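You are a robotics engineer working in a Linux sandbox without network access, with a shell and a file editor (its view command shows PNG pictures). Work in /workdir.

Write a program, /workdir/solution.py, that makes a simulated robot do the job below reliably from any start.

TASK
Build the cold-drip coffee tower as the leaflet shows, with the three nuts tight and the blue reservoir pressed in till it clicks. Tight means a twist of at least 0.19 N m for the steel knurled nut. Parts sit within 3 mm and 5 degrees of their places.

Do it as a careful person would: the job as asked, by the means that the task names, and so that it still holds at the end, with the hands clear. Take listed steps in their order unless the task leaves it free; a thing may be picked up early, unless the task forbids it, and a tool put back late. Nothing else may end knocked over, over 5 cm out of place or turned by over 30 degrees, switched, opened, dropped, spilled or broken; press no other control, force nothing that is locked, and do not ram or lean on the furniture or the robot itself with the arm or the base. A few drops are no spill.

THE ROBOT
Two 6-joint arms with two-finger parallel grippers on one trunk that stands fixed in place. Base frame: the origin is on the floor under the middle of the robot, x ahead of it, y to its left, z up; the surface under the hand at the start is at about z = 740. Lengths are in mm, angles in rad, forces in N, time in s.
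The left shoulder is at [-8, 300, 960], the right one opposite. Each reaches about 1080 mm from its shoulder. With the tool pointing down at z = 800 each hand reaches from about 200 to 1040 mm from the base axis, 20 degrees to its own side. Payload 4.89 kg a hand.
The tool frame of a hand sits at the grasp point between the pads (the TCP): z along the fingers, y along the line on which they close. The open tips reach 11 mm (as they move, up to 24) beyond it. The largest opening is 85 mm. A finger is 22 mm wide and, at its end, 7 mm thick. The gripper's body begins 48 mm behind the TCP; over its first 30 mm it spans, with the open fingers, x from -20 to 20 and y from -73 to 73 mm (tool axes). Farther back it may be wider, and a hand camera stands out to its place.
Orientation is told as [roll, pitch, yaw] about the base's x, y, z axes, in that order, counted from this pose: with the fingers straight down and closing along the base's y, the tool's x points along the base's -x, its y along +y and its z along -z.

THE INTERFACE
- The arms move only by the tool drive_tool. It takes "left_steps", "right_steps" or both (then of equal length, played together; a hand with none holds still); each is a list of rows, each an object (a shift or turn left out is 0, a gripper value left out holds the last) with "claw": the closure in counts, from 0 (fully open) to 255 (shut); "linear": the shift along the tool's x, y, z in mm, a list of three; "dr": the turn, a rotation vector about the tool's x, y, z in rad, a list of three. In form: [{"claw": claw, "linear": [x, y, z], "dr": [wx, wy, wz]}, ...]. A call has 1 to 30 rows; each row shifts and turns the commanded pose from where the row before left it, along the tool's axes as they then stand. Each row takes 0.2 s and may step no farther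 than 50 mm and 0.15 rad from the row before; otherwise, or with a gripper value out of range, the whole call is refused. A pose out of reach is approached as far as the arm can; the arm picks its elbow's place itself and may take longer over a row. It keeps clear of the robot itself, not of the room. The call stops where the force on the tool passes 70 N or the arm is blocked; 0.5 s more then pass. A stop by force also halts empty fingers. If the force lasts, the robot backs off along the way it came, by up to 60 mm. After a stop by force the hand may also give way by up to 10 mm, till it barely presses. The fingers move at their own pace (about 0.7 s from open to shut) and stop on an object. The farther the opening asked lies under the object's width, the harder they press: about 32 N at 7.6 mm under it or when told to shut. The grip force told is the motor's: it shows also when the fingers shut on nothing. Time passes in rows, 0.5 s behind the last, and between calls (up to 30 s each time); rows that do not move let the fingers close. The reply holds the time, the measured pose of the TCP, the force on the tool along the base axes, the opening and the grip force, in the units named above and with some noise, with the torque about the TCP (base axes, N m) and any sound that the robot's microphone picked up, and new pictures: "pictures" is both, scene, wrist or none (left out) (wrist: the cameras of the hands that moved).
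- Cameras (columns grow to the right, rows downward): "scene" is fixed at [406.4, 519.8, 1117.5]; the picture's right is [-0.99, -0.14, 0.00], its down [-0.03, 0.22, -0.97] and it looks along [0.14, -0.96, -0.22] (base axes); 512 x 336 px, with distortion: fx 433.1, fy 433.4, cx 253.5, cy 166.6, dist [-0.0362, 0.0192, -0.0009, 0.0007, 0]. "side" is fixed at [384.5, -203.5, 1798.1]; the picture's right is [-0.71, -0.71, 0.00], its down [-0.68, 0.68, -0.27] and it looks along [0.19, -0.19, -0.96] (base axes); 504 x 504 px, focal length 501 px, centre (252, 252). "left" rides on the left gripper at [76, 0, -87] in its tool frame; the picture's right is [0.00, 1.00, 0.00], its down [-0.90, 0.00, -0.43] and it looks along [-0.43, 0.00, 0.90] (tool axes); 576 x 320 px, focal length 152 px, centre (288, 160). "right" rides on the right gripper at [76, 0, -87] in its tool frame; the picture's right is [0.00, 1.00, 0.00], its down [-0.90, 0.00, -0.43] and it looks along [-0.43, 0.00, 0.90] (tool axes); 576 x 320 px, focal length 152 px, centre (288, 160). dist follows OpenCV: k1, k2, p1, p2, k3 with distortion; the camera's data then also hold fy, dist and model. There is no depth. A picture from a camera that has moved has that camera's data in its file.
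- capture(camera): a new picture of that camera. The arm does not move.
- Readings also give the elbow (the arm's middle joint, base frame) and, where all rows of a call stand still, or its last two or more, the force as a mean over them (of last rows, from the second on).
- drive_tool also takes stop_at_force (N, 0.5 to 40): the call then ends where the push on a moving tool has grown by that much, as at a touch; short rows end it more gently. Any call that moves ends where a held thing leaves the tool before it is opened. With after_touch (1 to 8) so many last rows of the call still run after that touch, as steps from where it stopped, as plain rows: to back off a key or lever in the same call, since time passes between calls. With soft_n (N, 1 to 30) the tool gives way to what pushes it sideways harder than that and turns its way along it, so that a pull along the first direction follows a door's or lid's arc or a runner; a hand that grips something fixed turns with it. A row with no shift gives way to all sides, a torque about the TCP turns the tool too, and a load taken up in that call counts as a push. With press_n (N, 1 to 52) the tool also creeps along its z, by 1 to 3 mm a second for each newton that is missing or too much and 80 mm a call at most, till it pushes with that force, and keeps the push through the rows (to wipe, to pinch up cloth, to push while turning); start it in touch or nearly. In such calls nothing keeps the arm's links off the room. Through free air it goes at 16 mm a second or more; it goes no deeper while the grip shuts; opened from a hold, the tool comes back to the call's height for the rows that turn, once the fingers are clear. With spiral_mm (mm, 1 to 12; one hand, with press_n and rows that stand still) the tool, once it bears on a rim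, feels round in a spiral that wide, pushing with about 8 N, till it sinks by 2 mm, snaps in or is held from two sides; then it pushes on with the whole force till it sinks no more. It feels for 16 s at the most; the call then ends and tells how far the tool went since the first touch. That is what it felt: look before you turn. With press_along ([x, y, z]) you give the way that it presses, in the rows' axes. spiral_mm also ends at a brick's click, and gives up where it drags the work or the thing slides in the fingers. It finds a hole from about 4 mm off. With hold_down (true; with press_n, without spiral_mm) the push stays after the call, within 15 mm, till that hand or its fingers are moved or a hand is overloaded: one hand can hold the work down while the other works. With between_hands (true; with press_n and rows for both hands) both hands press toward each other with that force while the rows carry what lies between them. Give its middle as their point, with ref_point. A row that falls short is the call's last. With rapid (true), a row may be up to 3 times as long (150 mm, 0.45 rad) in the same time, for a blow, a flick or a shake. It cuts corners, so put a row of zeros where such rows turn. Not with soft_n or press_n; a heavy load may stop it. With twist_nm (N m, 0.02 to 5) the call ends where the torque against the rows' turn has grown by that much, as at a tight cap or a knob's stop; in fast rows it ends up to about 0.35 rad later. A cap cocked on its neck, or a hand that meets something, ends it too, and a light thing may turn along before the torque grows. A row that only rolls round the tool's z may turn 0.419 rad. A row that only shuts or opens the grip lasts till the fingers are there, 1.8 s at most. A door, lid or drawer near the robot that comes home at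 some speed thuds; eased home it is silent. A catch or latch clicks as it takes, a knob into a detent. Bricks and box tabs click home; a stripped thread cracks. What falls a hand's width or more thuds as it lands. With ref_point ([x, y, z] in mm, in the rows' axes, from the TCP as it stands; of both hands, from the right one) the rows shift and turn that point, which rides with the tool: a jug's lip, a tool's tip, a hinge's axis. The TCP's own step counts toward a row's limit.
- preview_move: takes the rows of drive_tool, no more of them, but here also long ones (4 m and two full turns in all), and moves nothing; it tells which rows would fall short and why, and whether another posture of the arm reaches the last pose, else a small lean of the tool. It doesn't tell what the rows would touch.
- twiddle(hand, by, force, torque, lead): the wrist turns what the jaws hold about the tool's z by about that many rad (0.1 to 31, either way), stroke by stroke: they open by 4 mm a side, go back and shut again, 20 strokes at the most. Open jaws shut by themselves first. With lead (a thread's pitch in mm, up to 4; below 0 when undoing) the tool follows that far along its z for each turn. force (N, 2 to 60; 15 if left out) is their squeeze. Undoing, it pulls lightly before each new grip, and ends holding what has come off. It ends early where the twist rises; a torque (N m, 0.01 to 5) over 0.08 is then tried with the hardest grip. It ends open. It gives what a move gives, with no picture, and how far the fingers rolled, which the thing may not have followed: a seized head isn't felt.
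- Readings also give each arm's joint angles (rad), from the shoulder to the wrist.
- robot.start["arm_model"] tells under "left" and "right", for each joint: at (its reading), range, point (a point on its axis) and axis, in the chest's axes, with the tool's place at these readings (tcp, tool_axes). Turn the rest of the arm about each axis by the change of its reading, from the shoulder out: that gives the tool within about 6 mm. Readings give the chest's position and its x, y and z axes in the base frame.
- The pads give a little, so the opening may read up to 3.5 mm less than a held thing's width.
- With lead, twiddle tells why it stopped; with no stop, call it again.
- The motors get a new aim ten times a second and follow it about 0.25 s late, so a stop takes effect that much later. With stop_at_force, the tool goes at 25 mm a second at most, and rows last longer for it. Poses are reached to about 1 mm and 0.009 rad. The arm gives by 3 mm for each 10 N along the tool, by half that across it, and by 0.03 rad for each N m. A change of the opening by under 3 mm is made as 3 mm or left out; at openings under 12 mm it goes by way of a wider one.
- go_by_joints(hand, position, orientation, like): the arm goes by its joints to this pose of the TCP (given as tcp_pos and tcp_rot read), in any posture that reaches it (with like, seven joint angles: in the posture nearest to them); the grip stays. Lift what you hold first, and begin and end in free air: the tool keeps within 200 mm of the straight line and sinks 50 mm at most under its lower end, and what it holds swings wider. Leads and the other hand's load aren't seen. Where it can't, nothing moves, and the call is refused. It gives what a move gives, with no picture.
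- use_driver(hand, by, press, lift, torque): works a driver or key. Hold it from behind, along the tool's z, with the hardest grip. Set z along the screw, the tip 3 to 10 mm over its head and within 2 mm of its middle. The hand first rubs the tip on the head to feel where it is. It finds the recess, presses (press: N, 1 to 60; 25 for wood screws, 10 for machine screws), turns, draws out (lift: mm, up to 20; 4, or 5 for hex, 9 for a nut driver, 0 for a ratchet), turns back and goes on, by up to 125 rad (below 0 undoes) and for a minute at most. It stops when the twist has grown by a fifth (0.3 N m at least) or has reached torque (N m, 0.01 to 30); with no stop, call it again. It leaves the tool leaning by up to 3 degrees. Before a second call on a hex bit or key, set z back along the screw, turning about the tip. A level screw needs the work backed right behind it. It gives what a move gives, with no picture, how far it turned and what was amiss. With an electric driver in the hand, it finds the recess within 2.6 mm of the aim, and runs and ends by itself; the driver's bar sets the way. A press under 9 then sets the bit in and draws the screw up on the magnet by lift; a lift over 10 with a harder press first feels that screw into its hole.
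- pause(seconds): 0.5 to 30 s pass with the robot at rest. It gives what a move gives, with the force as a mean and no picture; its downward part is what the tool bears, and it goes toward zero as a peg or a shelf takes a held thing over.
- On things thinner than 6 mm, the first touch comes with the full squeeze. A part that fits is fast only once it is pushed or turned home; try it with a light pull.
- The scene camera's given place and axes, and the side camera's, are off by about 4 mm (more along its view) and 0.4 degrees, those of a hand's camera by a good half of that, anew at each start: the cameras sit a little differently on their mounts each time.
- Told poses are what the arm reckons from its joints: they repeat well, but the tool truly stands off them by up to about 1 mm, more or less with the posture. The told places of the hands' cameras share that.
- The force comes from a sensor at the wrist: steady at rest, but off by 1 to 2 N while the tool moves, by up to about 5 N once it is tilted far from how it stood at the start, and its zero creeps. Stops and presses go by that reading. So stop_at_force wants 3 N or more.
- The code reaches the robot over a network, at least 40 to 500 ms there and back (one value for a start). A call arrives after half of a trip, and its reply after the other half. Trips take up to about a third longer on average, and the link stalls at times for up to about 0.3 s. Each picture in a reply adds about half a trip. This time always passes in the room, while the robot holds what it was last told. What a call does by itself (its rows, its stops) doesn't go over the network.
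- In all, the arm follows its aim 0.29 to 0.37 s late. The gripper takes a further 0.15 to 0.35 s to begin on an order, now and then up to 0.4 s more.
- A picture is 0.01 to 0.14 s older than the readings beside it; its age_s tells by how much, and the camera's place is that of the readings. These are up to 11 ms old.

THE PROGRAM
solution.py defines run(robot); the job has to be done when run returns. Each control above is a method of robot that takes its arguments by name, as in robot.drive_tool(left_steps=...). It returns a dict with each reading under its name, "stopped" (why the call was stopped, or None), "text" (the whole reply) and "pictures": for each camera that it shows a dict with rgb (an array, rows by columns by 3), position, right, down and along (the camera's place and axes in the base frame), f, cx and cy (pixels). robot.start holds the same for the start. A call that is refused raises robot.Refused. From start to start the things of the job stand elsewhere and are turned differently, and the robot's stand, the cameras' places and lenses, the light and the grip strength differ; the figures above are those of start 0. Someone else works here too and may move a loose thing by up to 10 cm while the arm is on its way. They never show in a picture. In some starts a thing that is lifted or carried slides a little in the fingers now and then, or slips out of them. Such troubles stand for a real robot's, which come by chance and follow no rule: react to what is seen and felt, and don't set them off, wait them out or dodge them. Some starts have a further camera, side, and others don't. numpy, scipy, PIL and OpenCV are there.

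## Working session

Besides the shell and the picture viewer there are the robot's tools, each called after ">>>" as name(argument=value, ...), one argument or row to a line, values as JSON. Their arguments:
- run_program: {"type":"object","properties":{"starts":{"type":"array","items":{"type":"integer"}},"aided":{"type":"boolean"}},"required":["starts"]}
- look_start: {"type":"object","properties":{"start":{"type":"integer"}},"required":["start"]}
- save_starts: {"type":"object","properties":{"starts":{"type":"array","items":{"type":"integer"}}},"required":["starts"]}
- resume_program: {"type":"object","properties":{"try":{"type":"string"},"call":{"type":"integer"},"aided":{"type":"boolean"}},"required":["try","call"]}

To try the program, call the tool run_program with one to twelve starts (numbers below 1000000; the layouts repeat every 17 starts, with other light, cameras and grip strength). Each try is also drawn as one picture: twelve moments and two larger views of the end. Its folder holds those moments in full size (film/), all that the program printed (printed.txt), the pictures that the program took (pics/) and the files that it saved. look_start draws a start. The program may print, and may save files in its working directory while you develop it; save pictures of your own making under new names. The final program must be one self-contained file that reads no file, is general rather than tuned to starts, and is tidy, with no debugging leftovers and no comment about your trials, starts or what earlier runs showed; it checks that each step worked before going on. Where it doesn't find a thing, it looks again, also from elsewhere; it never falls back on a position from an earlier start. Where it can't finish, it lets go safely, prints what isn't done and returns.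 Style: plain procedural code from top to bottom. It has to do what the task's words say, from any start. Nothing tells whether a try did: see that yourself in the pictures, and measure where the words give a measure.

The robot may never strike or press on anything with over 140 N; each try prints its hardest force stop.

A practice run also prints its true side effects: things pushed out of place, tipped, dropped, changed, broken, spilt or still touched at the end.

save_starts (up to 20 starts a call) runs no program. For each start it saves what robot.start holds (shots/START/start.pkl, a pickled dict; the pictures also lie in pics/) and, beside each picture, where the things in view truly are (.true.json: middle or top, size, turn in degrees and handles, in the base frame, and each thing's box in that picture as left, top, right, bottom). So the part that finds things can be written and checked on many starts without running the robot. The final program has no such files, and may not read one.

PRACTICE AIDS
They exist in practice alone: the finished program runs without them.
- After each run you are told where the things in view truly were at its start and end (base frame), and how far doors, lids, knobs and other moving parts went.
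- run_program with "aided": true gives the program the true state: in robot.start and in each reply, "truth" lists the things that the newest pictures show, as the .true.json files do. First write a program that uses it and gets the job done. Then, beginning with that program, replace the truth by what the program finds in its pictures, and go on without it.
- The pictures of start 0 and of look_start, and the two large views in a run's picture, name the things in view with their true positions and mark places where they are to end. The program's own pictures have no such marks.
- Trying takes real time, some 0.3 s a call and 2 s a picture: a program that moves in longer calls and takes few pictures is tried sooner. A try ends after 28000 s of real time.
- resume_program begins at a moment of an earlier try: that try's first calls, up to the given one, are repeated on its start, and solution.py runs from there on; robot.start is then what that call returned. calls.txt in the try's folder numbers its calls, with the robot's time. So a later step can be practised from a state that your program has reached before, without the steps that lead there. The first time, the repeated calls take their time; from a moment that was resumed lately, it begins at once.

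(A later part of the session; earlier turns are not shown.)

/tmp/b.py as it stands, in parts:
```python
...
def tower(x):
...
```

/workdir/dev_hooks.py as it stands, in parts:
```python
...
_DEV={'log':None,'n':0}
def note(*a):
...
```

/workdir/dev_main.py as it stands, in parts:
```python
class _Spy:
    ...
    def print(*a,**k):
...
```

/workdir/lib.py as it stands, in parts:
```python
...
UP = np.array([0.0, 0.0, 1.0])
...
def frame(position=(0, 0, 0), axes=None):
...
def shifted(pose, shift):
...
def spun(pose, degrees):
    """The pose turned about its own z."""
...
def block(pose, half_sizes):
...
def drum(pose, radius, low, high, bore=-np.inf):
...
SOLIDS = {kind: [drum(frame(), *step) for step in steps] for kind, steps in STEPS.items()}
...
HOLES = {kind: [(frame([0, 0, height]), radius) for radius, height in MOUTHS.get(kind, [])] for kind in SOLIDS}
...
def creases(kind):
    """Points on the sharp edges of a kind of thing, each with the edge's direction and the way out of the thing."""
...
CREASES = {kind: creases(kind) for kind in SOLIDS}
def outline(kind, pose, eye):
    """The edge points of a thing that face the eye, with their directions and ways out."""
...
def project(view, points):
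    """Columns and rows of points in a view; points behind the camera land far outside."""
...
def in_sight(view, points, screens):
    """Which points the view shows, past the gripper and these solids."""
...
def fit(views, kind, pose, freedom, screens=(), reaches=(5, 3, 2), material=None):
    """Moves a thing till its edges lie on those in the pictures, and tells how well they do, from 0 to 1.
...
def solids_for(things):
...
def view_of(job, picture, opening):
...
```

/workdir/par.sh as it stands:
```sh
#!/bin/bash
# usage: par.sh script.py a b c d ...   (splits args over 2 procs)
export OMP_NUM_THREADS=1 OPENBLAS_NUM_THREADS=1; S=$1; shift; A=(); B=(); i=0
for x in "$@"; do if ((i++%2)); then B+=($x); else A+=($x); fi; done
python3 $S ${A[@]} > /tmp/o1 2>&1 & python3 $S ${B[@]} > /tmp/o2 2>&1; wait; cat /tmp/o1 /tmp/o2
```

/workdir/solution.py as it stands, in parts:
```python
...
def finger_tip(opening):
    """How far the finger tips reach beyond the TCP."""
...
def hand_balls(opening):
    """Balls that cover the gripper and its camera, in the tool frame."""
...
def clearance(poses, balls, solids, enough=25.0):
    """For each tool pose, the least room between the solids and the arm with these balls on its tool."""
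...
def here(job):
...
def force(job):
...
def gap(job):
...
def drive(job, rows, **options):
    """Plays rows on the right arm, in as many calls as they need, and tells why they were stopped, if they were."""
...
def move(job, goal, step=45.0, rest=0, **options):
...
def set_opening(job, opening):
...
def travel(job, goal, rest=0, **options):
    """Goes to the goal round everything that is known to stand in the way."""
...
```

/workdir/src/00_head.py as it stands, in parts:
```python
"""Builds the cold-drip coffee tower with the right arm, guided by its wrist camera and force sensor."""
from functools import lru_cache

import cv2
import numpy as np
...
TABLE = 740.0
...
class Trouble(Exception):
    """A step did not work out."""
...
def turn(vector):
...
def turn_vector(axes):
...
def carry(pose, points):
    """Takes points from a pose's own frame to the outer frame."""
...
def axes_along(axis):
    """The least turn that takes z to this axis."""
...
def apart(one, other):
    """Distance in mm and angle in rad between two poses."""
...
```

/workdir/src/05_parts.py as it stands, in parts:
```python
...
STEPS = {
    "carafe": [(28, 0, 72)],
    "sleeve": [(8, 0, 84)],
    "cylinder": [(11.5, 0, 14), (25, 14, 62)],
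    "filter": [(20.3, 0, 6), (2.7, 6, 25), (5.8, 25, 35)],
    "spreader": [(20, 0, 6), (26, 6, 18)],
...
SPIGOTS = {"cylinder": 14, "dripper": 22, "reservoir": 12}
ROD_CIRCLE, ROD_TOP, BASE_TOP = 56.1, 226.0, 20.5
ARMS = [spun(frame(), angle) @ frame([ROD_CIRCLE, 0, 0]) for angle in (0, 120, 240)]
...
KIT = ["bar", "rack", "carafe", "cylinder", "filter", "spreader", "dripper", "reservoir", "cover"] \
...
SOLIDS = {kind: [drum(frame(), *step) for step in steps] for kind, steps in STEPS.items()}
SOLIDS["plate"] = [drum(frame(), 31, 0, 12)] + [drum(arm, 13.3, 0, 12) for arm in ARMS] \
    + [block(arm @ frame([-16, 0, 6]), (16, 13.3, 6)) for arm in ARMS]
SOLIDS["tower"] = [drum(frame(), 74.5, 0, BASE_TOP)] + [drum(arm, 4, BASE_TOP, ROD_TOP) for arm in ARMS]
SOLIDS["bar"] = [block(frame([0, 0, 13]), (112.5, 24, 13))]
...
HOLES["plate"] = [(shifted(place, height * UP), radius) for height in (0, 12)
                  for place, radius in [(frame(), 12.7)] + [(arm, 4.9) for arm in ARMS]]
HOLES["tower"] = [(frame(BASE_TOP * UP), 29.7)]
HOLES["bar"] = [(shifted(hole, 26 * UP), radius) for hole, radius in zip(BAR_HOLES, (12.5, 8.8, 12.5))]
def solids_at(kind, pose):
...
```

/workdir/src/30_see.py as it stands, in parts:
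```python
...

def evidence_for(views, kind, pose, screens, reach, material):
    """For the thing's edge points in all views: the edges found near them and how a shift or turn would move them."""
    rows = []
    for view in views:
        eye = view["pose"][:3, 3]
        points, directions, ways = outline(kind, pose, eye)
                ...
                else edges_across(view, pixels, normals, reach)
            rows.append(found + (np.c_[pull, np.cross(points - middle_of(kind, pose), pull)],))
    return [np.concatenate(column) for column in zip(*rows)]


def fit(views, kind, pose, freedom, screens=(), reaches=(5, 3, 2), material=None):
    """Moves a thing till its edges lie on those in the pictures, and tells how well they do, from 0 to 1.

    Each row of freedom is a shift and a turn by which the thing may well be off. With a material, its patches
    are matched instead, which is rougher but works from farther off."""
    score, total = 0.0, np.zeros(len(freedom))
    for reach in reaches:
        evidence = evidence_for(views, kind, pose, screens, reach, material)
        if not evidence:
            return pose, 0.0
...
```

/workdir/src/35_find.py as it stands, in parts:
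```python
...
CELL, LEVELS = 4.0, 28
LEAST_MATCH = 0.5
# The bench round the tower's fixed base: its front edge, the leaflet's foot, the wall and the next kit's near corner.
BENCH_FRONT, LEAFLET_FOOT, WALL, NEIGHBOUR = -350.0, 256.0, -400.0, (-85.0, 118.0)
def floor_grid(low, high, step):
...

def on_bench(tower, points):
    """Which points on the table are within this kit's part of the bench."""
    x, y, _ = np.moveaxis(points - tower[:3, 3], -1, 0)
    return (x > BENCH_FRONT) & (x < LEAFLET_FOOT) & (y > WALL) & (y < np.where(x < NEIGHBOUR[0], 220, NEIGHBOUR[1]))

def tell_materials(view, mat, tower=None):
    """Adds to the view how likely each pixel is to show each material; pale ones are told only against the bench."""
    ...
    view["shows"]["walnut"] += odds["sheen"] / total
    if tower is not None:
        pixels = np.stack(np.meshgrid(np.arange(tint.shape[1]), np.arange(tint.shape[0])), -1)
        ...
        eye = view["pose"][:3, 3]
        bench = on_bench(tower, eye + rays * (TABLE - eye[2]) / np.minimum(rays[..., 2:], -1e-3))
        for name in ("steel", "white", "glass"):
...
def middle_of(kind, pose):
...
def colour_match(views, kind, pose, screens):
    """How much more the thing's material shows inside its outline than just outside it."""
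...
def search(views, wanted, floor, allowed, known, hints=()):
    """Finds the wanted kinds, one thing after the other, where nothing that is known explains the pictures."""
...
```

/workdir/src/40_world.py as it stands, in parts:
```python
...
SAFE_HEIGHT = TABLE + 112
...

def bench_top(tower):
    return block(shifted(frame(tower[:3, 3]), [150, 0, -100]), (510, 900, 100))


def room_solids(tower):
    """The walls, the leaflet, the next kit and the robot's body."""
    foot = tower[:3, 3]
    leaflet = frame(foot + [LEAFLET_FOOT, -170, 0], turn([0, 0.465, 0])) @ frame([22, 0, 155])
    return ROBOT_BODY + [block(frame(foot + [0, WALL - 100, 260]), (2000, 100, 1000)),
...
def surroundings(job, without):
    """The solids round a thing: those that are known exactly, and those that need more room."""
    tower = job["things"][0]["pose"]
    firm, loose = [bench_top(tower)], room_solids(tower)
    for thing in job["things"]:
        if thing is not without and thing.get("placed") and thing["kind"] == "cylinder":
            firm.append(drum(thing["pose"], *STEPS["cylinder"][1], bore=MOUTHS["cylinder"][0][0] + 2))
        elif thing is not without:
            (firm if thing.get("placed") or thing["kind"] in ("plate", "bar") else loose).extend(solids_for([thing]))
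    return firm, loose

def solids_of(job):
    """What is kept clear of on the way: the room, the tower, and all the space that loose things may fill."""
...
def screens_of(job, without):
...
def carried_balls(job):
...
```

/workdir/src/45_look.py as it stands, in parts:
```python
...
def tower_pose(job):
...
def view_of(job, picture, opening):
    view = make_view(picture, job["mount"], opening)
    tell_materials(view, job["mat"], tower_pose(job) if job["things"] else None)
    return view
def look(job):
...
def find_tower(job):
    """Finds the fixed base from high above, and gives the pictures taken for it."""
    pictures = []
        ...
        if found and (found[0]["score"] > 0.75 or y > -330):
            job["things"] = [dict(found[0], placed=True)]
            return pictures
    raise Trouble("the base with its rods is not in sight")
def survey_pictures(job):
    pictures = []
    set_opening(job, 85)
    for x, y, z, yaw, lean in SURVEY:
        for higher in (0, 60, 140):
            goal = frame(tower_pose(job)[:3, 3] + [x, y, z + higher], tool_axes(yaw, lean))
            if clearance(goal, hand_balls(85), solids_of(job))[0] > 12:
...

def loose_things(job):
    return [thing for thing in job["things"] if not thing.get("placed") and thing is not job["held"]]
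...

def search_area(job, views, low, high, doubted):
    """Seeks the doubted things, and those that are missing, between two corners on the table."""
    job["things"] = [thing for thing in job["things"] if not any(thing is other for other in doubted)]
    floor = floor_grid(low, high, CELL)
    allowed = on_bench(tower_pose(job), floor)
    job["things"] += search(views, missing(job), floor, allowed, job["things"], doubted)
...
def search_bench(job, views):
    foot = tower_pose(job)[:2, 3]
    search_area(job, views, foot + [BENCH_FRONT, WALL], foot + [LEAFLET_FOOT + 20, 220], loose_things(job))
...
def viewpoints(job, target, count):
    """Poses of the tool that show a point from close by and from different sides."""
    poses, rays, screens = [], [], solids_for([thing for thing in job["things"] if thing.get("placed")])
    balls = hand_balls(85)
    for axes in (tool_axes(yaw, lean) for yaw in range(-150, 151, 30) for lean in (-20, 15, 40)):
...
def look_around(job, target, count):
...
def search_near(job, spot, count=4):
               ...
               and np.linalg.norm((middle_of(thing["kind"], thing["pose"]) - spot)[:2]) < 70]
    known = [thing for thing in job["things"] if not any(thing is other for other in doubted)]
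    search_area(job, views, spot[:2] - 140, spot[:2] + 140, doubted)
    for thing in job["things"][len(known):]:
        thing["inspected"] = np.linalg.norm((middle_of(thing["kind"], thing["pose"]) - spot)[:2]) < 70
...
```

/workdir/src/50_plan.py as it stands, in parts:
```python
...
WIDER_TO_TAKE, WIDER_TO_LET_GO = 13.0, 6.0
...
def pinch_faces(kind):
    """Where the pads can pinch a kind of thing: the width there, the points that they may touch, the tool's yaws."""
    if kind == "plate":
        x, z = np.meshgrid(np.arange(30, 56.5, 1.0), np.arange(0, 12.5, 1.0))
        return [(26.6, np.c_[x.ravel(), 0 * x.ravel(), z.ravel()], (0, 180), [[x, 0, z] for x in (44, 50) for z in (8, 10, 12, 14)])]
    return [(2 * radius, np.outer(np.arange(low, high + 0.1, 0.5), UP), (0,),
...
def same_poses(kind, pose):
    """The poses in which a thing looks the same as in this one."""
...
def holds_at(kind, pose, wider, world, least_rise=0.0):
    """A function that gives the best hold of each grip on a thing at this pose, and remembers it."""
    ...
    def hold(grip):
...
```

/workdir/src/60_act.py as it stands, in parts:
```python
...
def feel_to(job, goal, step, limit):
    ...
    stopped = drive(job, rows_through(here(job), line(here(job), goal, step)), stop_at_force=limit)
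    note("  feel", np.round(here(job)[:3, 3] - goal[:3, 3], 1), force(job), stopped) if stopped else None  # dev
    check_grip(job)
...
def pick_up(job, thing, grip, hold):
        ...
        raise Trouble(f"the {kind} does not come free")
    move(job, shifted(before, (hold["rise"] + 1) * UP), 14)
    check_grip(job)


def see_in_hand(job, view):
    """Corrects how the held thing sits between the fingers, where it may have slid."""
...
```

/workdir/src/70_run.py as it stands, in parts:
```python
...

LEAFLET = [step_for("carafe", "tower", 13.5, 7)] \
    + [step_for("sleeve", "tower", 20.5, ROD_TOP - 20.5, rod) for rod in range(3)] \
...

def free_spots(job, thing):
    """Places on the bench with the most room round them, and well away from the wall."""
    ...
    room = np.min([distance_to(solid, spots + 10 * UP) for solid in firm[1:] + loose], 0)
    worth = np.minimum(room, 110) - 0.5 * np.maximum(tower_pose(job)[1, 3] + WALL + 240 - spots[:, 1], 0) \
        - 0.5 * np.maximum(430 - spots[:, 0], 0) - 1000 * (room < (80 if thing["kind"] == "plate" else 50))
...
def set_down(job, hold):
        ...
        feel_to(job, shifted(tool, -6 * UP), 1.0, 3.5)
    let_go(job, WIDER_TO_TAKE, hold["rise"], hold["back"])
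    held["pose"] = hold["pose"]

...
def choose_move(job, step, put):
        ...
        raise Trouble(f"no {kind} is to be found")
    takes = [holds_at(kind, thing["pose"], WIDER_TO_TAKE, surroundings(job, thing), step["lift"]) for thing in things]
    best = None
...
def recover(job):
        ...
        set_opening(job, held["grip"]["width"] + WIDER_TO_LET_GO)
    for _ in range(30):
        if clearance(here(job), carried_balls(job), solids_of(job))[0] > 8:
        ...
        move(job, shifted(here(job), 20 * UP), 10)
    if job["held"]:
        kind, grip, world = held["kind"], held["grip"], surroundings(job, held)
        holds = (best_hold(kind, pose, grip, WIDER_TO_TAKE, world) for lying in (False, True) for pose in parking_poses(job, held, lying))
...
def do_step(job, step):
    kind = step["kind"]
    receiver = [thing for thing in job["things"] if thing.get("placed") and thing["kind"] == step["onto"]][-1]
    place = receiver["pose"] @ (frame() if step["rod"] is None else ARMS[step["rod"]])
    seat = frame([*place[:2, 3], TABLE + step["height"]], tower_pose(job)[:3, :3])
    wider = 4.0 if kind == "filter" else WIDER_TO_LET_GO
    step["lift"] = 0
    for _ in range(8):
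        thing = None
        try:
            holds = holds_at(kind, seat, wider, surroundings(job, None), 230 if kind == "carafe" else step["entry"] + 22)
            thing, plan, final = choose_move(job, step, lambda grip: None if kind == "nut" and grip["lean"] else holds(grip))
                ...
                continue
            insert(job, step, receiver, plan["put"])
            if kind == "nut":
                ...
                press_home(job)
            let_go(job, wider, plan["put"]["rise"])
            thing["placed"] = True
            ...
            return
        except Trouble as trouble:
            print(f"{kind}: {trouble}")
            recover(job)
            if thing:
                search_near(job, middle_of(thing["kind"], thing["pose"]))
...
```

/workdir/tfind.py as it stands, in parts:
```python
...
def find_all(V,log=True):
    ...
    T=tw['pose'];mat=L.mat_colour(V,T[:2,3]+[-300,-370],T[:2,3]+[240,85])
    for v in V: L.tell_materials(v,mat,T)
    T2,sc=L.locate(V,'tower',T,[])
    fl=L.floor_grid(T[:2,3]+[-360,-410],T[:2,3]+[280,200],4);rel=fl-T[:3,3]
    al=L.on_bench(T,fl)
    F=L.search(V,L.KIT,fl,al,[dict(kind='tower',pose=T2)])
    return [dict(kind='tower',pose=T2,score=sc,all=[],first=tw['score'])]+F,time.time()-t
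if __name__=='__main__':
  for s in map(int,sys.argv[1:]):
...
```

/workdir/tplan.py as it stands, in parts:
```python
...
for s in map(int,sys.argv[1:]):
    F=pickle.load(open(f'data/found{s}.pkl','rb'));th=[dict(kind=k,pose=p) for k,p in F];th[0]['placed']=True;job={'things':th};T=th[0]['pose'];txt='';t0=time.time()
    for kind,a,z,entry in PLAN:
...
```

```bash
cd /workdir && grep -n "pic\|== step" runs/011_start12/log.txt | head -50 | cut -d: -f2 | tr -d '\n' | sed 's/  pic//g; s/== step/\n/g'; cat > rp.py <<'E'
from viz import *
def load(run,n):
    d=pickle.load(open(f'/workdir/runs/{run}/p{n:03d}.pkl','rb'));j=d['state']
    j['held']=j['things'][d['held']] if d['held'] is not None else None
    if j['held']: j['held']['pose']=d['tool']@j['held']['in_tool']
    d['view']=L.view_of(j,d['pic'],d['gap']);d['job']=j
    return d
def crop(view,things,box=(168,60,408,260),k=2.6,gain=1.5,screens=True):
    x0,y0,x1,y1=box;im=cv2.convertScaleAbs(cv2.resize(view['rgb'][y0:y1,x0:x1,::-1].copy(),None,fx=k,fy=k,interpolation=cv2.INTER_CUBIC),alpha=gain)
    for t in things:
        P=L.outline(t['kind'],t['pose'],view['pose'][:3,3])[0];P=P[L.in_sight(view,P,L.solids_for([o for o in things if o is not t]))]
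        for q in (L.project(view,P)-[x0,y0]+.5)*k-.5: cv2.circle(im,(int(q[0]*8),int(q[1]*8)),6,(0,255,0),-1,cv2.LINE_AA,3)
    return im
def show(run,ns,cols=2,**k):
    ims=[]
    for n in ns:
        d=load(run,n);ims.append(crop(d['view'],[t for t in d['job']['things']],**k));cv2.putText(ims[-1],str(n),(3,14),0,.5,(255,255,0),1)
    sheet(ims,cols)
if __name__=='__main__': show(sys.argv[1],list(map(int,sys.argv[2:])))
E
```

```text
 0 call 27 12 13 14 15
 1 call 48 16 17 18
 2 call 80 19 20 21
 3 call 105 22 23 24
 4 call 131 25 26 27
 5 call 168 28 29 30
 6 call 193 31 32 33 34 35 36 37
 7 call 230 38 39 40
 8 call 254 41 42 43
 9 call 279 44 45 46 47 48 49 50 51
```

```bash
cd /workdir && python3 rp.py 011_start12 15 18 27 30
```

```text
(no output)
```

View /workdir/v/a.png

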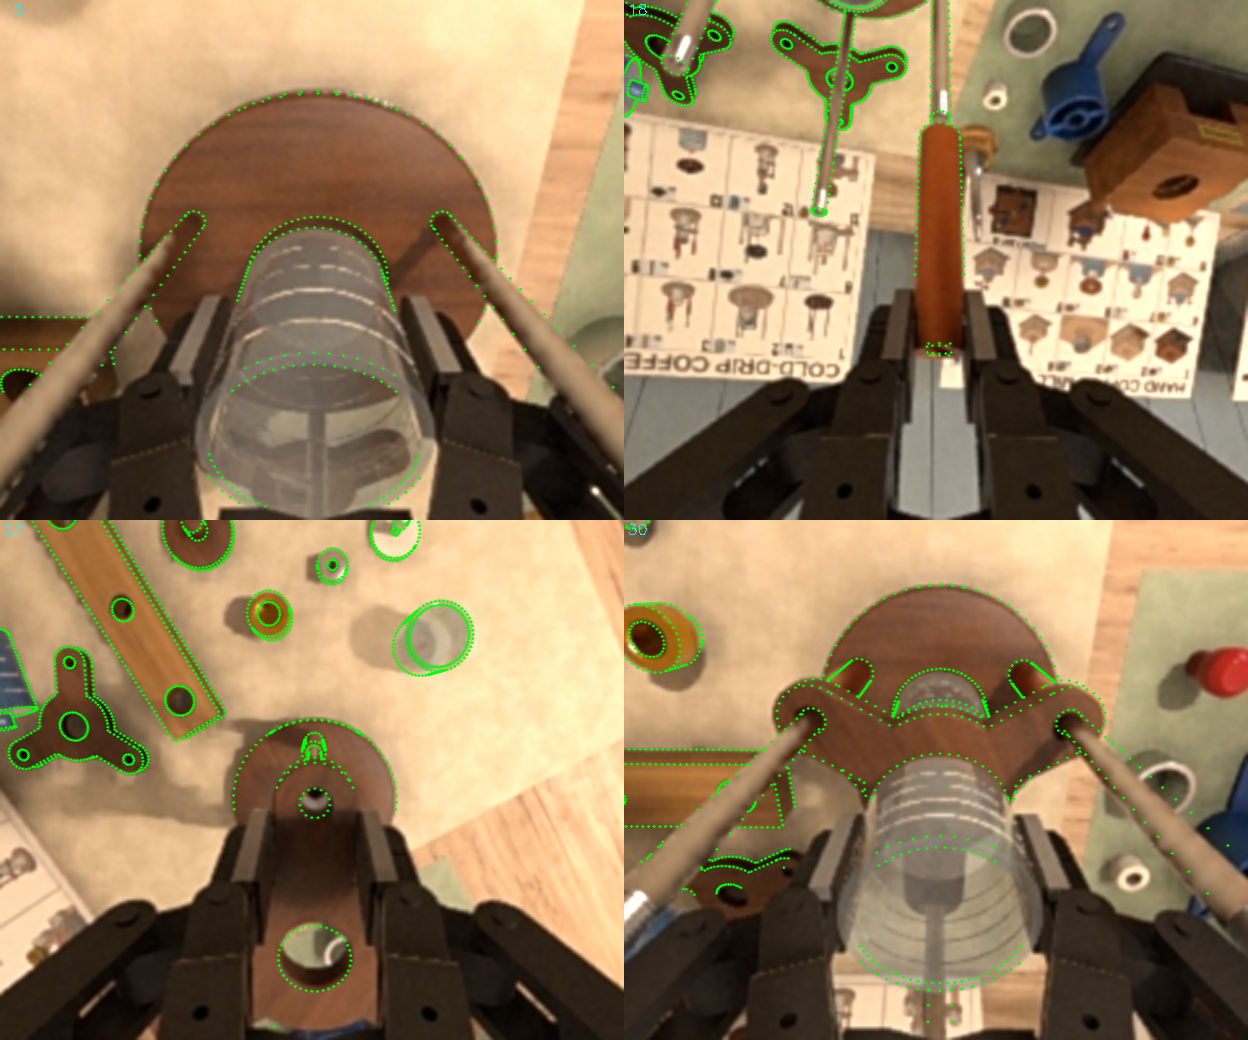

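```bash
cd /workdir && cat > dims.py <<'E'
from rp import *
from lib import frame,drum,block,spun,shifted,UP
def setm(kind,p):
    if kind=='tower':
        R,top,rec,C,rt,rr=p;A=[spun(frame(),a)@frame([C,0,0]) for a in (0,120,240)]
        L.SOLIDS[kind]=[drum(frame(),R,0,top)]+[drum(a,rr,top,rt) for a in A];L.HOLES[kind]=[(frame(top*UP),rec)]
    if kind=='plate':
        hub,w,C,c,h,tip=p;A=[spun(frame(),a)@frame([C,0,0]) for a in (0,120,240)]
        L.SOLIDS[kind]=[drum(frame(),hub,0,12)]+[drum(a,tip,0,12) for a in A]+[block(a@frame([-16,0,6]),(16,w,6)) for a in A]
        L.HOLES[kind]=[(shifted(pl,z*UP),r) for z in (0,12) for pl,r in [(frame(),c)]+[(a,h) for a in A]]
    L.CREASES[kind]=L.creases(kind)
def scan(kind,p,cases,step=.5):
    def sc(p):
        setm(kind,p);return np.mean([L.fit(V,kind,P,np.diag([3,3,1.,0,0,.03]),S,(2,2))[1] for V,P,S in cases])
    p=np.array(p,float);b=sc(p);print(kind,round(b,3))
    for it in range(2):
        for i in range(len(p)):
            ds=np.arange(-4,5)*step*(1 if it==0 else .5);v=np.array([sc(p+np.eye(len(p))[i]*d) for d in ds]);w=np.exp((v-v.max())/.004);p[i]+=(w@ds)/w.sum()
        print(p,round(sc(p),3))
if __name__=='__main__':
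    run='011_start12';D={n:load(run,n) for n in range(12,31)}
    def case(ns,pick):
        j=D[ns[0]]['job'];t=[t for t in j['things'] if pick(t)][0]
        return [D[n]['view'] for n in ns],t['pose'],L.solids_for([o for o in j['things'] if o is not t])
    if sys.argv[1]=='t': scan('tower',[74.5,20.5,29.7,56.1,226,4],[case(ns,lambda t:t['kind']=='tower') for ns in ([12,13],[14],[15],[18],[21],[24],[25,26])])
    else: scan('plate',[31,13.3,56.1,12.7,4.9,13.3],[case([25,26],lambda t:t['kind']=='plate' and t['pose'][1,3]>-280),case([25,26],lambda t:t['kind']=='plate' and t['pose'][1,3]<-280),case([27],lambda t:t['kind']=='plate' and t['pose'][2,3]>800),case([28,29,30],lambda t:t['kind']=='plate' and t['pose'][2,3]>800)],.4)
E
./par.sh dims.py t p; sed 's/stopped in row.*//' runs/011_start12/log.txt | cut -c1-150 | grep -v '  pic' | sed -n '96,112p'
```

```text
tower 0.669
[ 74.77  19.77  29.14  56.1  226.63   4.  ] 0.684
[ 74.92  19.86  29.16  56.14 226.85   3.88] 0.694
plate 0.692
[31.22 13.45 55.69 12.7   4.37 13.38] 0.702
[31.29 13.43 55.92 12.59  3.76 13.21] 0.714
  entered 0 0
  feel [ 0.4 -1.5 10.5] [ 1.5 -3.7 -1.1] 
  seat 4.5 [ 704.1 -147.2  861. ]
== step 9 call 279
sleeve final 30 10/8 [ 558. -483.  752.] t=560
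  confirm 0.68 0.88 [-0.4 -0.3 -0.3]
  confirm 0.70 0.90 [-1.3 -2.  -0.2]
  grip gap 15.2 of 16 [-0.41 -0.76 -0.38] [-0.1  0.   0. ]
  in hand 0.81 0.91 [-0.2 -0.1 -0.4] [ 0.9  0.1 -1.5] [ 0.003 -0.014  0.   ]
  receiver 0.36 [-3.4 -1.1 -0.2]
  feel [ 0.8 -0.2  4.7] [ 0.3 -0.3  0.3] 
  feel [-0.7 -0.   4.8] [0.  0.1 0.6] 
  feel [ 0.1 -0.2  4.6] [-0.1  0.1  0.3] 
  feel [0.1 0.1 4.7] [0.  0.1 0.8] 
  feel [ 0.6 -0.   4.8] [0.3 0.3 0.4] 
  feel [ 0.  -0.1  4.8] [0.1 0.4 0.5] 
  feel [-0.2  0.2  4.7] [0.  0.4 0.8] 
```

```bash
cd /workdir && python3 - <<'E'
import re
p='src/05_parts.py';s=open(p).read()
s=s.replace("ROD_CIRCLE, ROD_TOP, BASE_TOP = 56.1, 226.0, 20.5","ROD_CIRCLE, ROD_TOP, BASE_TOP = 56.0, 226.5, 20.2")
s=s.replace("drum(frame(), 74.5, 0, BASE_TOP)","drum(frame(), 74.9, 0, BASE_TOP)").replace("BASE_TOP * UP), 29.7)","BASE_TOP * UP), 29.3)")
s=s.replace("drum(frame(), 31, 0, 12)","drum(frame(), 31.3, 0, 12)").replace("13.3","13.4").replace("(arm, 4.9)","(arm, 4.7)")
open(p,'w').write(s)
p='src/50_plan.py';s=open(p).read()
s=s.replace("return [(26.6,","return [(28.0,");open(p,'w').write(s)
p='src/30_see.py';s=open(p).read()
s=s.replace('''def evidence_for(views, kind, pose, screens, reach, material):
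    """For the thing's edge points in all views: the edges found near them and how a shift or turn would move them."""
    rows = []
    for view in views:
''','''def evidence_for(views, members, screens, reach, material):
    """For the members' edge points in all views: the edges found near them and how a shift or turn would move them."""
    rows = []
    for view, (kind, pose) in product(views, members):
''').replace("np.cross(points - middle_of(kind, pose), pull)","np.cross(points - middle_of(*members[0]), pull)")
s=s.replace("reaches=(5, 3, 2), material=None):","reaches=(5, 3, 2), material=None, company=()):")
s=s.replace('''    are matched instead, which is rougher but works from farther off."""
    score, total = 0.0, np.zeros(len(freedom))
    for reach in reaches:
        evidence = evidence_for(views, kind, pose, screens, reach, material)
''','''    are matched instead, which is rougher but works from farther off. Things in its company move with it."""
    score, total, start = 0.0, np.zeros(len(freedom)), np.linalg.inv(pose)
    for reach in reaches:
        others = [(thing["kind"], pose @ start @ thing["pose"]) for thing in company]
        own = [solid for member in [(kind, pose)] + others for solid in solids_at(*member)] if company else []
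        evidence = evidence_for(views, [(kind, pose)] + others, list(screens) + own, reach, material)
''')
open(p,'w').write(s)
p='src/00_head.py';s=open(p).read()
s=s.replace('from functools import lru_cache\n','from functools import lru_cache\nfrom itertools import product\n');open(p,'w').write(s)

p='src/40_world.py';s=open(p).read()
s=s.replace('''    tower = job["things"][0]["pose"]
    firm, loose = [bench_top(tower)], room_solids(tower)''','''    firm, loose = [bench_top(job["home"])], room_solids(job["home"])''')
s=s.replace('''    tower = job["things"][0]["pose"]
    return room_solids(tower) + [shifted_solid(bench_top(tower), (SAFE_HEIGHT - 14 - TABLE) * UP)] \\
        + solids_for([thing for thing in job["things"] if thing.get("placed")])


def shifted_solid(solid, shift):
    return dict(solid, pose=shifted(solid["pose"], shift))
''','''    return room_solids(job["home"]) + [bench_top(job["home"] + (SAFE_HEIGHT - 14 - TABLE) * UP)] + solids_for(built(job))
''')
s=s.replace('''def bench_top(tower):
    return block(shifted(frame(tower[:3, 3]), [150, 0, -100]), (510, 900, 100))''','''def built(job):
    """The base and what has been fitted to it, in that order."""
    return [thing for thing in job["things"] if thing.get("placed")]


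def loose_things(job):
    return [thing for thing in job["things"] if not thing.get("placed") and thing is not job["held"]]


def missing(job):
    kinds = list(KIT)
    for thing in job["things"][1:]:
        kinds.remove(thing["kind"])
    return kinds


def forget(job, things):
    job["things"] = [thing for thing in job["things"] if not any(thing is other for other in things)]


def bench_top(foot):
    return block(frame(foot + [150, 0, -100]), (510, 900, 100))''')
s=s.replace('''def room_solids(tower):
    """The walls, the leaflet, the next kit and the robot's body."""
    foot = tower[:3, 3]
''','''def room_solids(foot):
    """The walls, the leaflet, the next kit and the robot's body."""
''')
open(p,'w').write(s)
p='src/35_find.py';s=open(p).read()
s=s.replace("def on_bench(tower, points):","def on_bench(home, points):").replace("points - tower[:3, 3], -1, 0)","points - home, -1, 0)")
s=s.replace("mat, tower=None):","mat, home=None):").replace("if tower is not None:","if home is not None:").replace("on_bench(tower, eye","on_bench(home, eye")
s=s.replace("The bench round the tower's fixed base:","The bench, from where the base is set out:")
open(p,'w').write(s)
p='src/45_look.py';s=open(p).read()
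a=s.index('def loose_things');b=s.index('def search_area');s=s[:a]+s[b:]
s=s.replace('tower_pose(job) if job["things"] else None','job.get("home")')
s=s.replace('''            job["things"] = [dict(found[0], placed=True)]
''','''            job.update(things=[dict(found[0], placed=True)], home=found[0]["pose"][:3, 3])
''').replace("Finds the fixed base","Finds the base")
s=s.replace('tower_pose(job)[:3, 3] + [x, y','job["home"] + [x, y').replace('tower_pose(job)[:2, 3]','job["home"][:2]').replace('on_bench(tower_pose(job), floor)','on_bench(job["home"], floor)')
s=s.replace('''    job["things"] = [thing for thing in job["things"] if not any(thing is other for other in doubted)]
    floor''','''    forget(job, doubted)
    floor''')
s=s.replace('''solids_for([thing for thing in job["things"] if thing.get("placed")])
    balls = hand_balls(85)''','''solids_for(built(job))
    balls = carried_balls(job)''')
s=s.replace('''    set_opening(job, 85)
    views = []''','''    if not job["held"]:
        set_opening(job, 85)
    views = []''')
s=s.replace('''    known = [thing for thing in job["things"] if not any(thing is other for other in doubted)]
''','''    known = len(job["things"]) - len(doubted)
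''').replace("[len(known):]","[known:]")
s+='''

def fit_tower(job, views, shift, angle, reaches):
    """The motion that lays all that is built on the pictures, and how well it does."""
    base, *parts = built(job)
    held = solids_at(job["held"]["kind"], here(job) @ job["held"]["in_tool"]) if job["held"] else []
    pose, score = fit(views, "tower", base["pose"], np.diag([shift, shift, 0.7, 0.003, 0.003, angle]), held, reaches,
                      company=[thing for thing in parts if thing["kind"] in ("plate", "sleeve")])
    note(f"  tower {score:.2f}", np.round(pose[:3, 3] - base["pose"][:3, 3], 1), np.round(turn_vector(pose[:3, :3] @ base["pose"][:3, :3].T), 3))  # dev
    return pose @ np.linalg.inv(base["pose"]), score


def shift_tower(job, motion):
    """Lets all that is built follow a motion, as far as that runs along the table."""
    old = tower_pose(job)
    middle = carry(motion @ old, 100 * UP)
    new = frame([*middle[:2], TABLE], turn(turn_vector(motion[:3, :3]) * UP) @ old[:3, :3])
    for thing in built(job):
        thing["pose"] = new @ np.linalg.inv(old) @ thing["pose"]


def measure_tower(job):
    """Looks at the tower from three sides to learn exactly how it stands, since its base can slide."""
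    views = look_around(job, carry(tower_pose(job), 130 * UP), 3)
    motion, score = fit_tower(job, views, 4.0, 0.05, (6, 4, 2, 2))
    if score < 0.5:
        floor = floor_grid(tower_pose(job)[:2, 3] - 130, tower_pose(job)[:2, 3] + 130, CELL)
        for found in search(views, ["tower"], floor, np.ones(floor.shape[:2]), []):
            pose = min(same_poses("tower", found["pose"]), key=lambda pose: apart(pose, tower_pose(job))[1])
            shift_tower(job, pose @ np.linalg.inv(tower_pose(job)))
        motion, score = fit_tower(job, views, 4.0, 0.05, (6, 4, 2, 2))
    if score < 0.4:
        raise Trouble("the tower cannot be made out")
    shift_tower(job, motion)
    return views
'''
open(p,'w').write(s)

p='src/60_act.py';s=open(p).read()
s=s.replace('''    move(job, shifted(before, (hold["rise"] + 1) * UP), 14)
    check_grip(job)
''','''    move(job, shifted(before, (hold["rise"] + 1) * UP), 14, rest=2)
    see_in_hand(job, look(job), 1.0)
''')
a=s.index('def see_in_hand');s=s[:a]+'''def see_in_hand(job, view, doubt=0.4):
    """Corrects how the held thing sits between the fingers, where it may have slid."""
    check_grip(job)
    held, tool = job["held"], here(job)
    kind, pose, (x, y, z) = held["kind"], tool @ held["in_tool"], tool[:3, :3].T
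    pivot = carry(tool, [0, 0, finger_tip(gap(job)) - 10]) - middle_of(kind, pose)

    def freedom(shift, angle):
        turns = [np.r_[np.cross(pivot, axis), axis] for axis in (angle * y, 0.002 * x, 0.002 * z)]
        return np.array([np.r_[way, 0, 0, 0] for way in (shift * x, 0.15 * y, shift * z)] + turns)

    screens = screens_of(job, held)
    steady, score = fit([view], kind, pose, freedom(0.6 * doubt, (0.02 if kind == "sleeve" else 0.005) * doubt), screens, (3, 2, 2))
    slid, slid_score = fit([view], kind, pose, freedom(4.0, 0.1), screens, (10, 6, 3, 2))
    note(f"  in hand {score:.2f} {slid_score:.2f}", np.round(steady[:3, 3] - pose[:3, 3], 1), np.round(slid[:3, 3] - pose[:3, 3], 1), np.round(turn_vector(slid[:3, :3] @ pose[:3, :3].T), 3))  # dev
    held["in_tool"] = np.linalg.inv(tool) @ (slid if slid_score > score + 0.12 else steady)


def upright_at(job, seat):
    """The pose of the tool that brings the held thing to its seat with the least turn."""
    held = job["held"]
    pose = here(job) @ held["in_tool"]
    axes = axes_along(pose[:3, 2]).T @ pose[:3, :3] if held["kind"] in STEPS else seat[:3, :3]
    return frame(seat[:3, 3], axes) @ np.linalg.inv(held["in_tool"])


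def receiver_of(job, step):
    return [thing for thing in built(job) if thing["kind"] == step["onto"]][-1]


def seat_of(job, step):
    place = receiver_of(job, step)["pose"] @ (frame() if step["rod"] is None else ARMS[step["rod"]])
    return frame([*place[:2, 3], TABLE + step["height"]], tower_pose(job)[:3, :3])


def seen_seat(job, step, view):
    """The seat where this view shows it, which makes up for what the arm is off by in this posture."""
    motion, score = fit_tower(job, [view], 1.2, 0.005, (4, 3, 2))
    seat, receiver = seat_of(job, step), receiver_of(job, step)
    mouth = carry(seat, step["entry"] * UP)
    shift = carry(motion, mouth) - mouth
    if score < 0.4 or np.linalg.norm(shift) > 3.5:
        return None
    if receiver["kind"] != "tower":
        job["held"]["pose"] = here(job) @ job["held"]["in_tool"]
        guess = motion @ receiver["pose"]
        pose, score = fit([view], receiver["kind"], guess, np.diag([0.6, 0.6, 0.3, 0, 0, 0])[:3], screens_of(job, receiver), (3, 2))
        note(f"  receiver {score:.2f}", np.round(pose[:3, 3] - guess[:3, 3], 1))  # dev
        shift += pose[:3, 3] - guess[:3, 3]
    return shifted(seat, shift)


def rise_clear(job):
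    """Goes straight up till the fingers are free to open and shut, above everything near."""
    balls = carried_balls(job) if job["held"] else np.concatenate([hand_balls(85), hand_balls(40), hand_balls(0)])
    column = [shifted(here(job), height * UP) for height in range(0, 300, 10)]
    rooms = clearance(column, balls, solids_of(job))
    if rooms.max() > 0:
        move(job, column[np.argmax(rooms >= min(12, rooms.max()))], 12)


def let_go(job, wider, back=0):
    held = job["held"]
    held["pose"] = here(job) @ held["in_tool"]
    job["held"] = None
    set_opening(job, held["grip"]["width"] + wider)
    if back:
        move(job, shifted(here(job), -back * here(job)[:3, 2]), 6)
    feel_to(job, shifted(here(job), 20 * UP), 4, 10)


def enter(job, step, seat):
    """Lowers the held thing past the rim that takes it, trying round about if it lands on the rim."""
    entry, sink = step["entry"], min(step["entry"] / 2, 4.0)
    for radius, angle in [(0, 0)] + [(1.2, a) for a in range(0, 360, 60)] + [(2.3, a) for a in range(15, 360, 36)]:
        aim = upright_at(job, shifted(seat, radius * np.array([np.cos(np.radians(angle)), np.sin(np.radians(angle)), 0])))
        for height in (6, 3):
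            move(job, shifted(aim, (entry + height) * UP), 3)
        touched = feel_to(job, shifted(aim, (entry - sink - 1) * UP), 0.8, 3)
        if not touched or here(job)[2, 3] - aim[2, 3] < entry - sink:
            note("  entered", radius, angle, np.round(here(job)[:2, 3] - aim[:2, 3], 1))  # dev
            return aim
        move(job, shifted(aim, (entry + 9) * UP), 5, rest=1)
        see_in_hand(job, look(job), 0.2)
    raise Trouble(f"the {job['held']['kind']} finds no way in")


def hover(job, step, hold):
    """Brings the held thing just over its seat, and gives that seat as it is seen from there."""
    held = job["held"]
    for _ in range(2):
        turned = np.linalg.inv(hold["seat"]) @ hold["pose"]
        seat = seat_of(job, step)
        travel(job, shifted(seat @ turned @ held["grip"]["tool"], hold["rise"] * UP), rest=2)
        for height in [hold["rise"]] * int(hold["rise"] > step["entry"] + 40) + [step["entry"] + 10]:
            move(job, shifted(upright_at(job, seat @ turned), height * UP), 12, rest=2)
            view = look(job)
            see_in_hand(job, view)
            seat = seen_seat(job, step, view)
            if seat is None:
                break
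        else:
            return seat @ turned
        rise_clear(job)
        measure_tower(job)
    raise Trouble("the tower is not seen where it should be")


def insert(job, step, hold):
    """Carries the held thing to its seat on the tower and lowers it till it rests there."""
    held, seat = job["held"], hover(job, step, hold)
    tool = upright_at(job, seat) if step["kind"] == "nut" else enter(job, step, seat)
    if step["entry"] > 12 and feel_to(job, shifted(tool, 5 * UP), 5, 8):
        note("  STUCK")  # dev
    feel_to(job, shifted(tool, -6 * UP), 1.0, 3.5)
    note(f"  seat {(here(job) @ held['in_tool'])[2, 3] - seat[2, 3]:.1f}", np.round((here(job) @ held['in_tool'])[:3, 3] - tower_pose(job)[:3, 3], 1))  # dev


def check_seated(job, thing):
    view = look(job)
    motion, score = fit_tower(job, [view], 1.5, 0.01, (4, 3, 2))
    guess = motion @ thing["pose"]
    pose, score = fit([view], thing["kind"], guess, np.diag([1.0, 1.0, 1.0, 0.02, 0.02, 0.005]), screens_of(job, thing), (4, 3, 2))
    note(f"  seated {score:.2f} {colour_match([view], thing['kind'], pose, screens_of(job, thing)):.2f}", np.round(pose[:3, 3] - guess[:3, 3], 1), true_offset(job, thing))  # dev


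def screw_down(job):
    for _ in range(4):
        job["reply"] = job["robot"].twiddle(hand="right", by=31, force=15, torque=0.3, lead=1.25)
        note("  twiddle", np.round(here(job)[:3, 3], 1), job["reply"]["stopped"], extra(job))  # dev
        if job["reply"]["stopped"] or "tight" in job["reply"]["text"] or "rose" in job["reply"]["text"]:
            break


def press_home(job):
    down = here(job)[:3, :3].T @ -UP
    drive(job, [{}] * 10, press_n=32, press_along=down.tolist())
    note("  press", np.round(here(job)[:3, 3], 1), job["reply"]["stopped"], extra(job))  # dev
'''
s=s.replace('''force(job), stopped) if stopped''','''force(job), stopped[:14]) if stopped''')
open(p,'w').write(s)

p='src/70_run.py';s=open(p).read()
a=s.index('LEAFLET = [');b=s.index('def free_spots')
s=s[:a]+'''LEAFLET = [step_for("carafe", "tower", 14, 8)] \\
    + [step_for("sleeve", "tower", 22, ROD_TOP - 22, rod) for rod in range(3)] \\
    + [step_for("plate", "tower", 106, ROD_TOP - 106), step_for("cylinder", "plate", 104, 14),
       step_for("filter", "cylinder", 121, 45), step_for("spreader", "cylinder", 160, 6)] \\
    + [step_for("sleeve", "tower", 118, ROD_TOP - 118, rod) for rod in range(3)] \\
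    + [step_for("plate", "tower", 202, ROD_TOP - 202)] \\
    + [step_for("nut", "tower", ROD_TOP - 2, 2, rod) for rod in range(3)] \\
    + [step_for("dripper", "plate", 192, 13), step_for("reservoir", "dripper", 222, 12), step_for("cover", "reservoir", 294, 6)]


'''+s[b:]
s=s.replace('tower_pose(job)[:2, 3]','job["home"][:2]').replace('on_bench(tower_pose(job)','on_bench(job["home"]').replace('tower_pose(job)[1, 3]','job["home"][1]')
s=s.replace('''    let_go(job, WIDER_TO_TAKE, hold["rise"], hold["back"])
    held["pose"] = hold["pose"]''','''    let_go(job, WIDER_TO_TAKE, hold["back"])
    rise_clear(job)
    held["pose"] = hold["pose"]''')
a=s.index('    for _ in range(30):');b=s.index('    if job["held"]:\n        kind, grip')
s=s[:a]+'    rise_clear(job)\n'+s[b:]
a=s.index('    receiver = [thing for');b=s.index('    wider = 4.0')
s=s[:a]+'''    if kind == "plate":
        measure_tower(job)
'''+s[b:]
s=s.replace('''            holds = holds_at(kind, seat,''','''            seat = seat_of(job, step)
            holds = holds_at(kind, seat,''').replace(', step["lift"])',')').replace('    step["lift"] = 0\n','')
s=s.replace('insert(job, step, receiver, plan["put"])','insert(job, step, dict(plan["put"], seat=seat))')
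a=s.index('            let_go(job, wider, plan');b=s.index('        except Trouble as trouble')
s=s[:a]+'''            let_go(job, wider)
            forget(job, [thing])
            thing.update(placed=True, pose=shifted(seat_of(job, step), (214 - step["height"]) * UP * (kind == "nut")))
            job["things"].append(thing)
            rise_clear(job)
            set_opening(job, 85)
            check_seated(job, thing)
            return
'''+s[b:]
s=s.replace('''            print(f"{kind}: {trouble}")
''','''            print(f"{kind}: {trouble}")
            dev_trouble(job)  # dev
''')
open(p,'w').write(s)
E
cat >> dev_hooks.py <<'E'
def extra(job):
    return ' | '.join(l for l in job['reply']['text'].split('\n') if not any(w in l for w in ('tcp','left_','elbow','chest','joint','_force','time')))
def true_offset(job,thing):
    T=[t for t in getattr(job['robot'],'truth',[]) if thing['kind'] in t['name'].replace('reservoir cover','cover')]
    if not T: return ''
    t=min(T,key=lambda t:np.linalg.norm(np.r_[t['centre'][:2],t['foot_top_z'][0]]-thing['pose'][:3,3]))
    return f"TRUE {np.round(np.r_[t['centre'][:2],t['foot_top_z'][0]]-thing['pose'][:3,3],1)} t{t['tilt']}"
def dev_trouble(job):
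    _DEV['troubles']=_DEV.get('troubles',0)+1
    if _DEV['troubles']>_DEV.get('most',4) or job['reply']['time']>2400: raise SystemExit('dev abort')
E
sed -i 's/L.tell_materials(v,mat,T)/L.tell_materials(v,mat,T[:3,3])/; s/L.on_bench(T,fl)/L.on_bench(T[:3,3],fl)/' tfind.py; sed -i "s/job={'things':th}/job={'things':th,'home':th[0]['pose'][:3,3]}/" tplan.py
./mk dev_main.py && python3 -m pyflakes solution.py 2>/dev/null | head
```

```text
(no output)
```

>>> run_program(
  starts=[12,7],
  aided=true,
)

```text
start 12: the program crashed; ended at 821 s after 434 calls; force stops 0; side effects: tower filter is still touched; tower cylinder is still touched; picture: runs/012_start12/film.png
truly, at the start (base frame, mm): coffee carafe middle [424.0, -251.0, 776.0], turned 4.0 degrees; copper sleeve middle [510.0, -429.0, 794.0], turned -97.0 degrees; copper sleeve middle [503.0, -476.0, 794.0], turned -97.0 degrees; copper sleeve middle [497.0, -523.0, 794.0], turned -97.0 degrees; three-armed plate middle [896.0, -202.0, 746.0], turned -90.0 degrees; copper sleeve middle [564.0, -437.0, 794.0], turned -97.0 degrees; copper sleeve middle [558.0, -483.0, 794.0], turned -97.0 degrees; copper sleeve middle [552.0, -530.0, 794.0], turned -97.0 degrees; three-armed plate middle [903.0, -364.0, 746.0], turned -93.0 degrees; grounds cylinder middle [584.0, -268.0, 771.0], turned 151.0 degrees; white stone filter middle [559.0, -360.0, 757.0], turned -33.0 degrees; black drip spreader middle [712.0, -526.0, 749.0], turned -22.0 degrees; brass dripper middle [685.0, -350.0, 761.0], turned 171.0 degrees; walnut reservoir cover middle [702.0, -443.0, 754.0], turned -85.0 degrees; steel knurled nut middle [916.0, -530.0, 749.0], turned -137.0 degrees; steel knurled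 nut middle [433.0, -340.0, 749.0], turned 148.0 degrees
truly, at the end (base frame, mm): coffee carafe middle [732.0, -194.0, 790.0], turned 5.0 degrees; copper sleeve middle [509.0, -429.0, 794.0], turned -97.0 degrees; copper sleeve middle [503.0, -476.0, 794.0], turned -97.0 degrees; copper sleeve middle [497.0, -523.0, 794.0], turned -97.0 degrees; three-armed plate middle [725.0, -183.0, 852.0], turned 30.0 degrees; copper sleeve middle [706.0, -146.0, 804.0], turned -60.0 degrees; copper sleeve middle [789.0, -194.0, 804.0], turned -23.0 degrees; copper sleeve middle [704.0, -244.0, 804.0], turned -15.0 degrees; three-armed plate middle [903.0, -364.0, 746.0], turned -93.0 degrees; grounds cylinder middle [709.0, -535.0, 851.0], turned -135.0 degrees; white stone filter middle [710.0, -531.0, 860.0], turned 57.0 degrees; black drip spreader middle [711.0, -528.0, 749.0], turned -23.0 degrees; brass dripper middle [685.0, -350.0, 761.0], turned 171.0 degrees; walnut reservoir cover middle [702.0, -443.0, 754.0], turned -85.0 degrees; steel knurled nut middle [916.0, -530.0, 749.0], turned -137.0 degrees; steel knurled nut middle [433.0, -340.0, 749.0], turned 148.0 degrees
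sleeve: the sleeve finds no way in
spreader: the spreader is not where it was
spreader: something is in the way to the spreader
spreader: the spreader is not where it was
spreader: the spreader is not where it was
dev abort

start 7: the program crashed; ended at 734 s after 382 calls; force stops 0; side effects: tower filter is still touched; tower cylinder is still touched; picture: runs/012_start7/film.png
truly, at the start (base frame, mm): coffee carafe middle [473.0, -279.0, 776.0], turned -178.0 degrees; copper sleeve middle [362.0, -524.0, 794.0], turned -91.0 degrees; copper sleeve middle [361.0, -571.0, 794.0], turned -91.0 degrees; copper sleeve middle [360.0, -618.0, 794.0], turned -91.0 degrees; three-armed plate middle [798.0, -301.0, 746.0], turned -93.0 degrees; copper sleeve middle [417.0, -525.0, 794.0], turned -91.0 degrees; copper sleeve middle [416.0, -572.0, 794.0], turned -91.0 degrees; copper sleeve middle [415.0, -619.0, 794.0], turned -91.0 degrees; three-armed plate middle [794.0, -476.0, 746.0], turned -83.0 degrees; grounds cylinder middle [773.0, -377.0, 771.0], turned 11.0 degrees; white stone filter middle [361.0, -334.0, 757.0], turned -65.0 degrees; black drip spreader middle [783.0, -619.0, 749.0], turned -60.0 degrees; brass dripper middle [626.0, -645.0, 761.0], turned -103.0 degrees; walnut reservoir cover middle [596.0, -480.0, 754.0], turned -98.0 degrees; steel knurled nut middle [541.0, -418.0, 749.0], turned 92.0 degrees; steel knurled nut middle [514.0, -507.0, 749.0], turned -164.0 degrees
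truly, at the end (base frame, mm): coffee carafe middle [632.0, -295.0, 790.0], turned -179.0 degrees; copper sleeve middle [604.0, -344.0, 804.0], turned 28.0 degrees; copper sleeve middle [361.0, -571.0, 794.0], turned -91.0 degrees; copper sleeve middle [361.0, -618.0, 794.0], turned -91.0 degrees; three-armed plate middle [626.0, -283.0, 852.0], turned 30.0 degrees; copper sleeve middle [606.0, -247.0, 804.0], turned -6.0 degrees; copper sleeve middle [689.0, -295.0, 804.0], turned 71.0 degrees; copper sleeve middle [415.0, -619.0, 794.0], turned -91.0 degrees; three-armed plate middle [765.0, -428.0, 756.0], turned -79.0 degrees; grounds cylinder middle [793.0, -627.0, 786.0], turned -96.0 degrees; white stone filter middle [789.0, -623.0, 795.0], turned -102.0 degrees; black drip spreader middle [788.0, -622.0, 752.0], turned -61.0 degrees; brass dripper middle [626.0, -645.0, 761.0], turned -103.0 degrees; walnut reservoir cover middle [596.0, -480.0, 754.0], turned -98.0 degrees; steel knurled nut middle [541.0, -418.0, 749.0], turned 92.0 degrees; steel knurled nut middle [514.0, -507.0, 749.0], turned -164.0 degrees
plate: stopped in row 10 (right hand): the held thing left the tool; the commanded pose is now the measured one
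spreader: the fingers met something at the spreader
spreader: the fingers met something at the spreader
spreader: something is in the way to the spreader
spreader: the spreader is not where it was
dev abort
```

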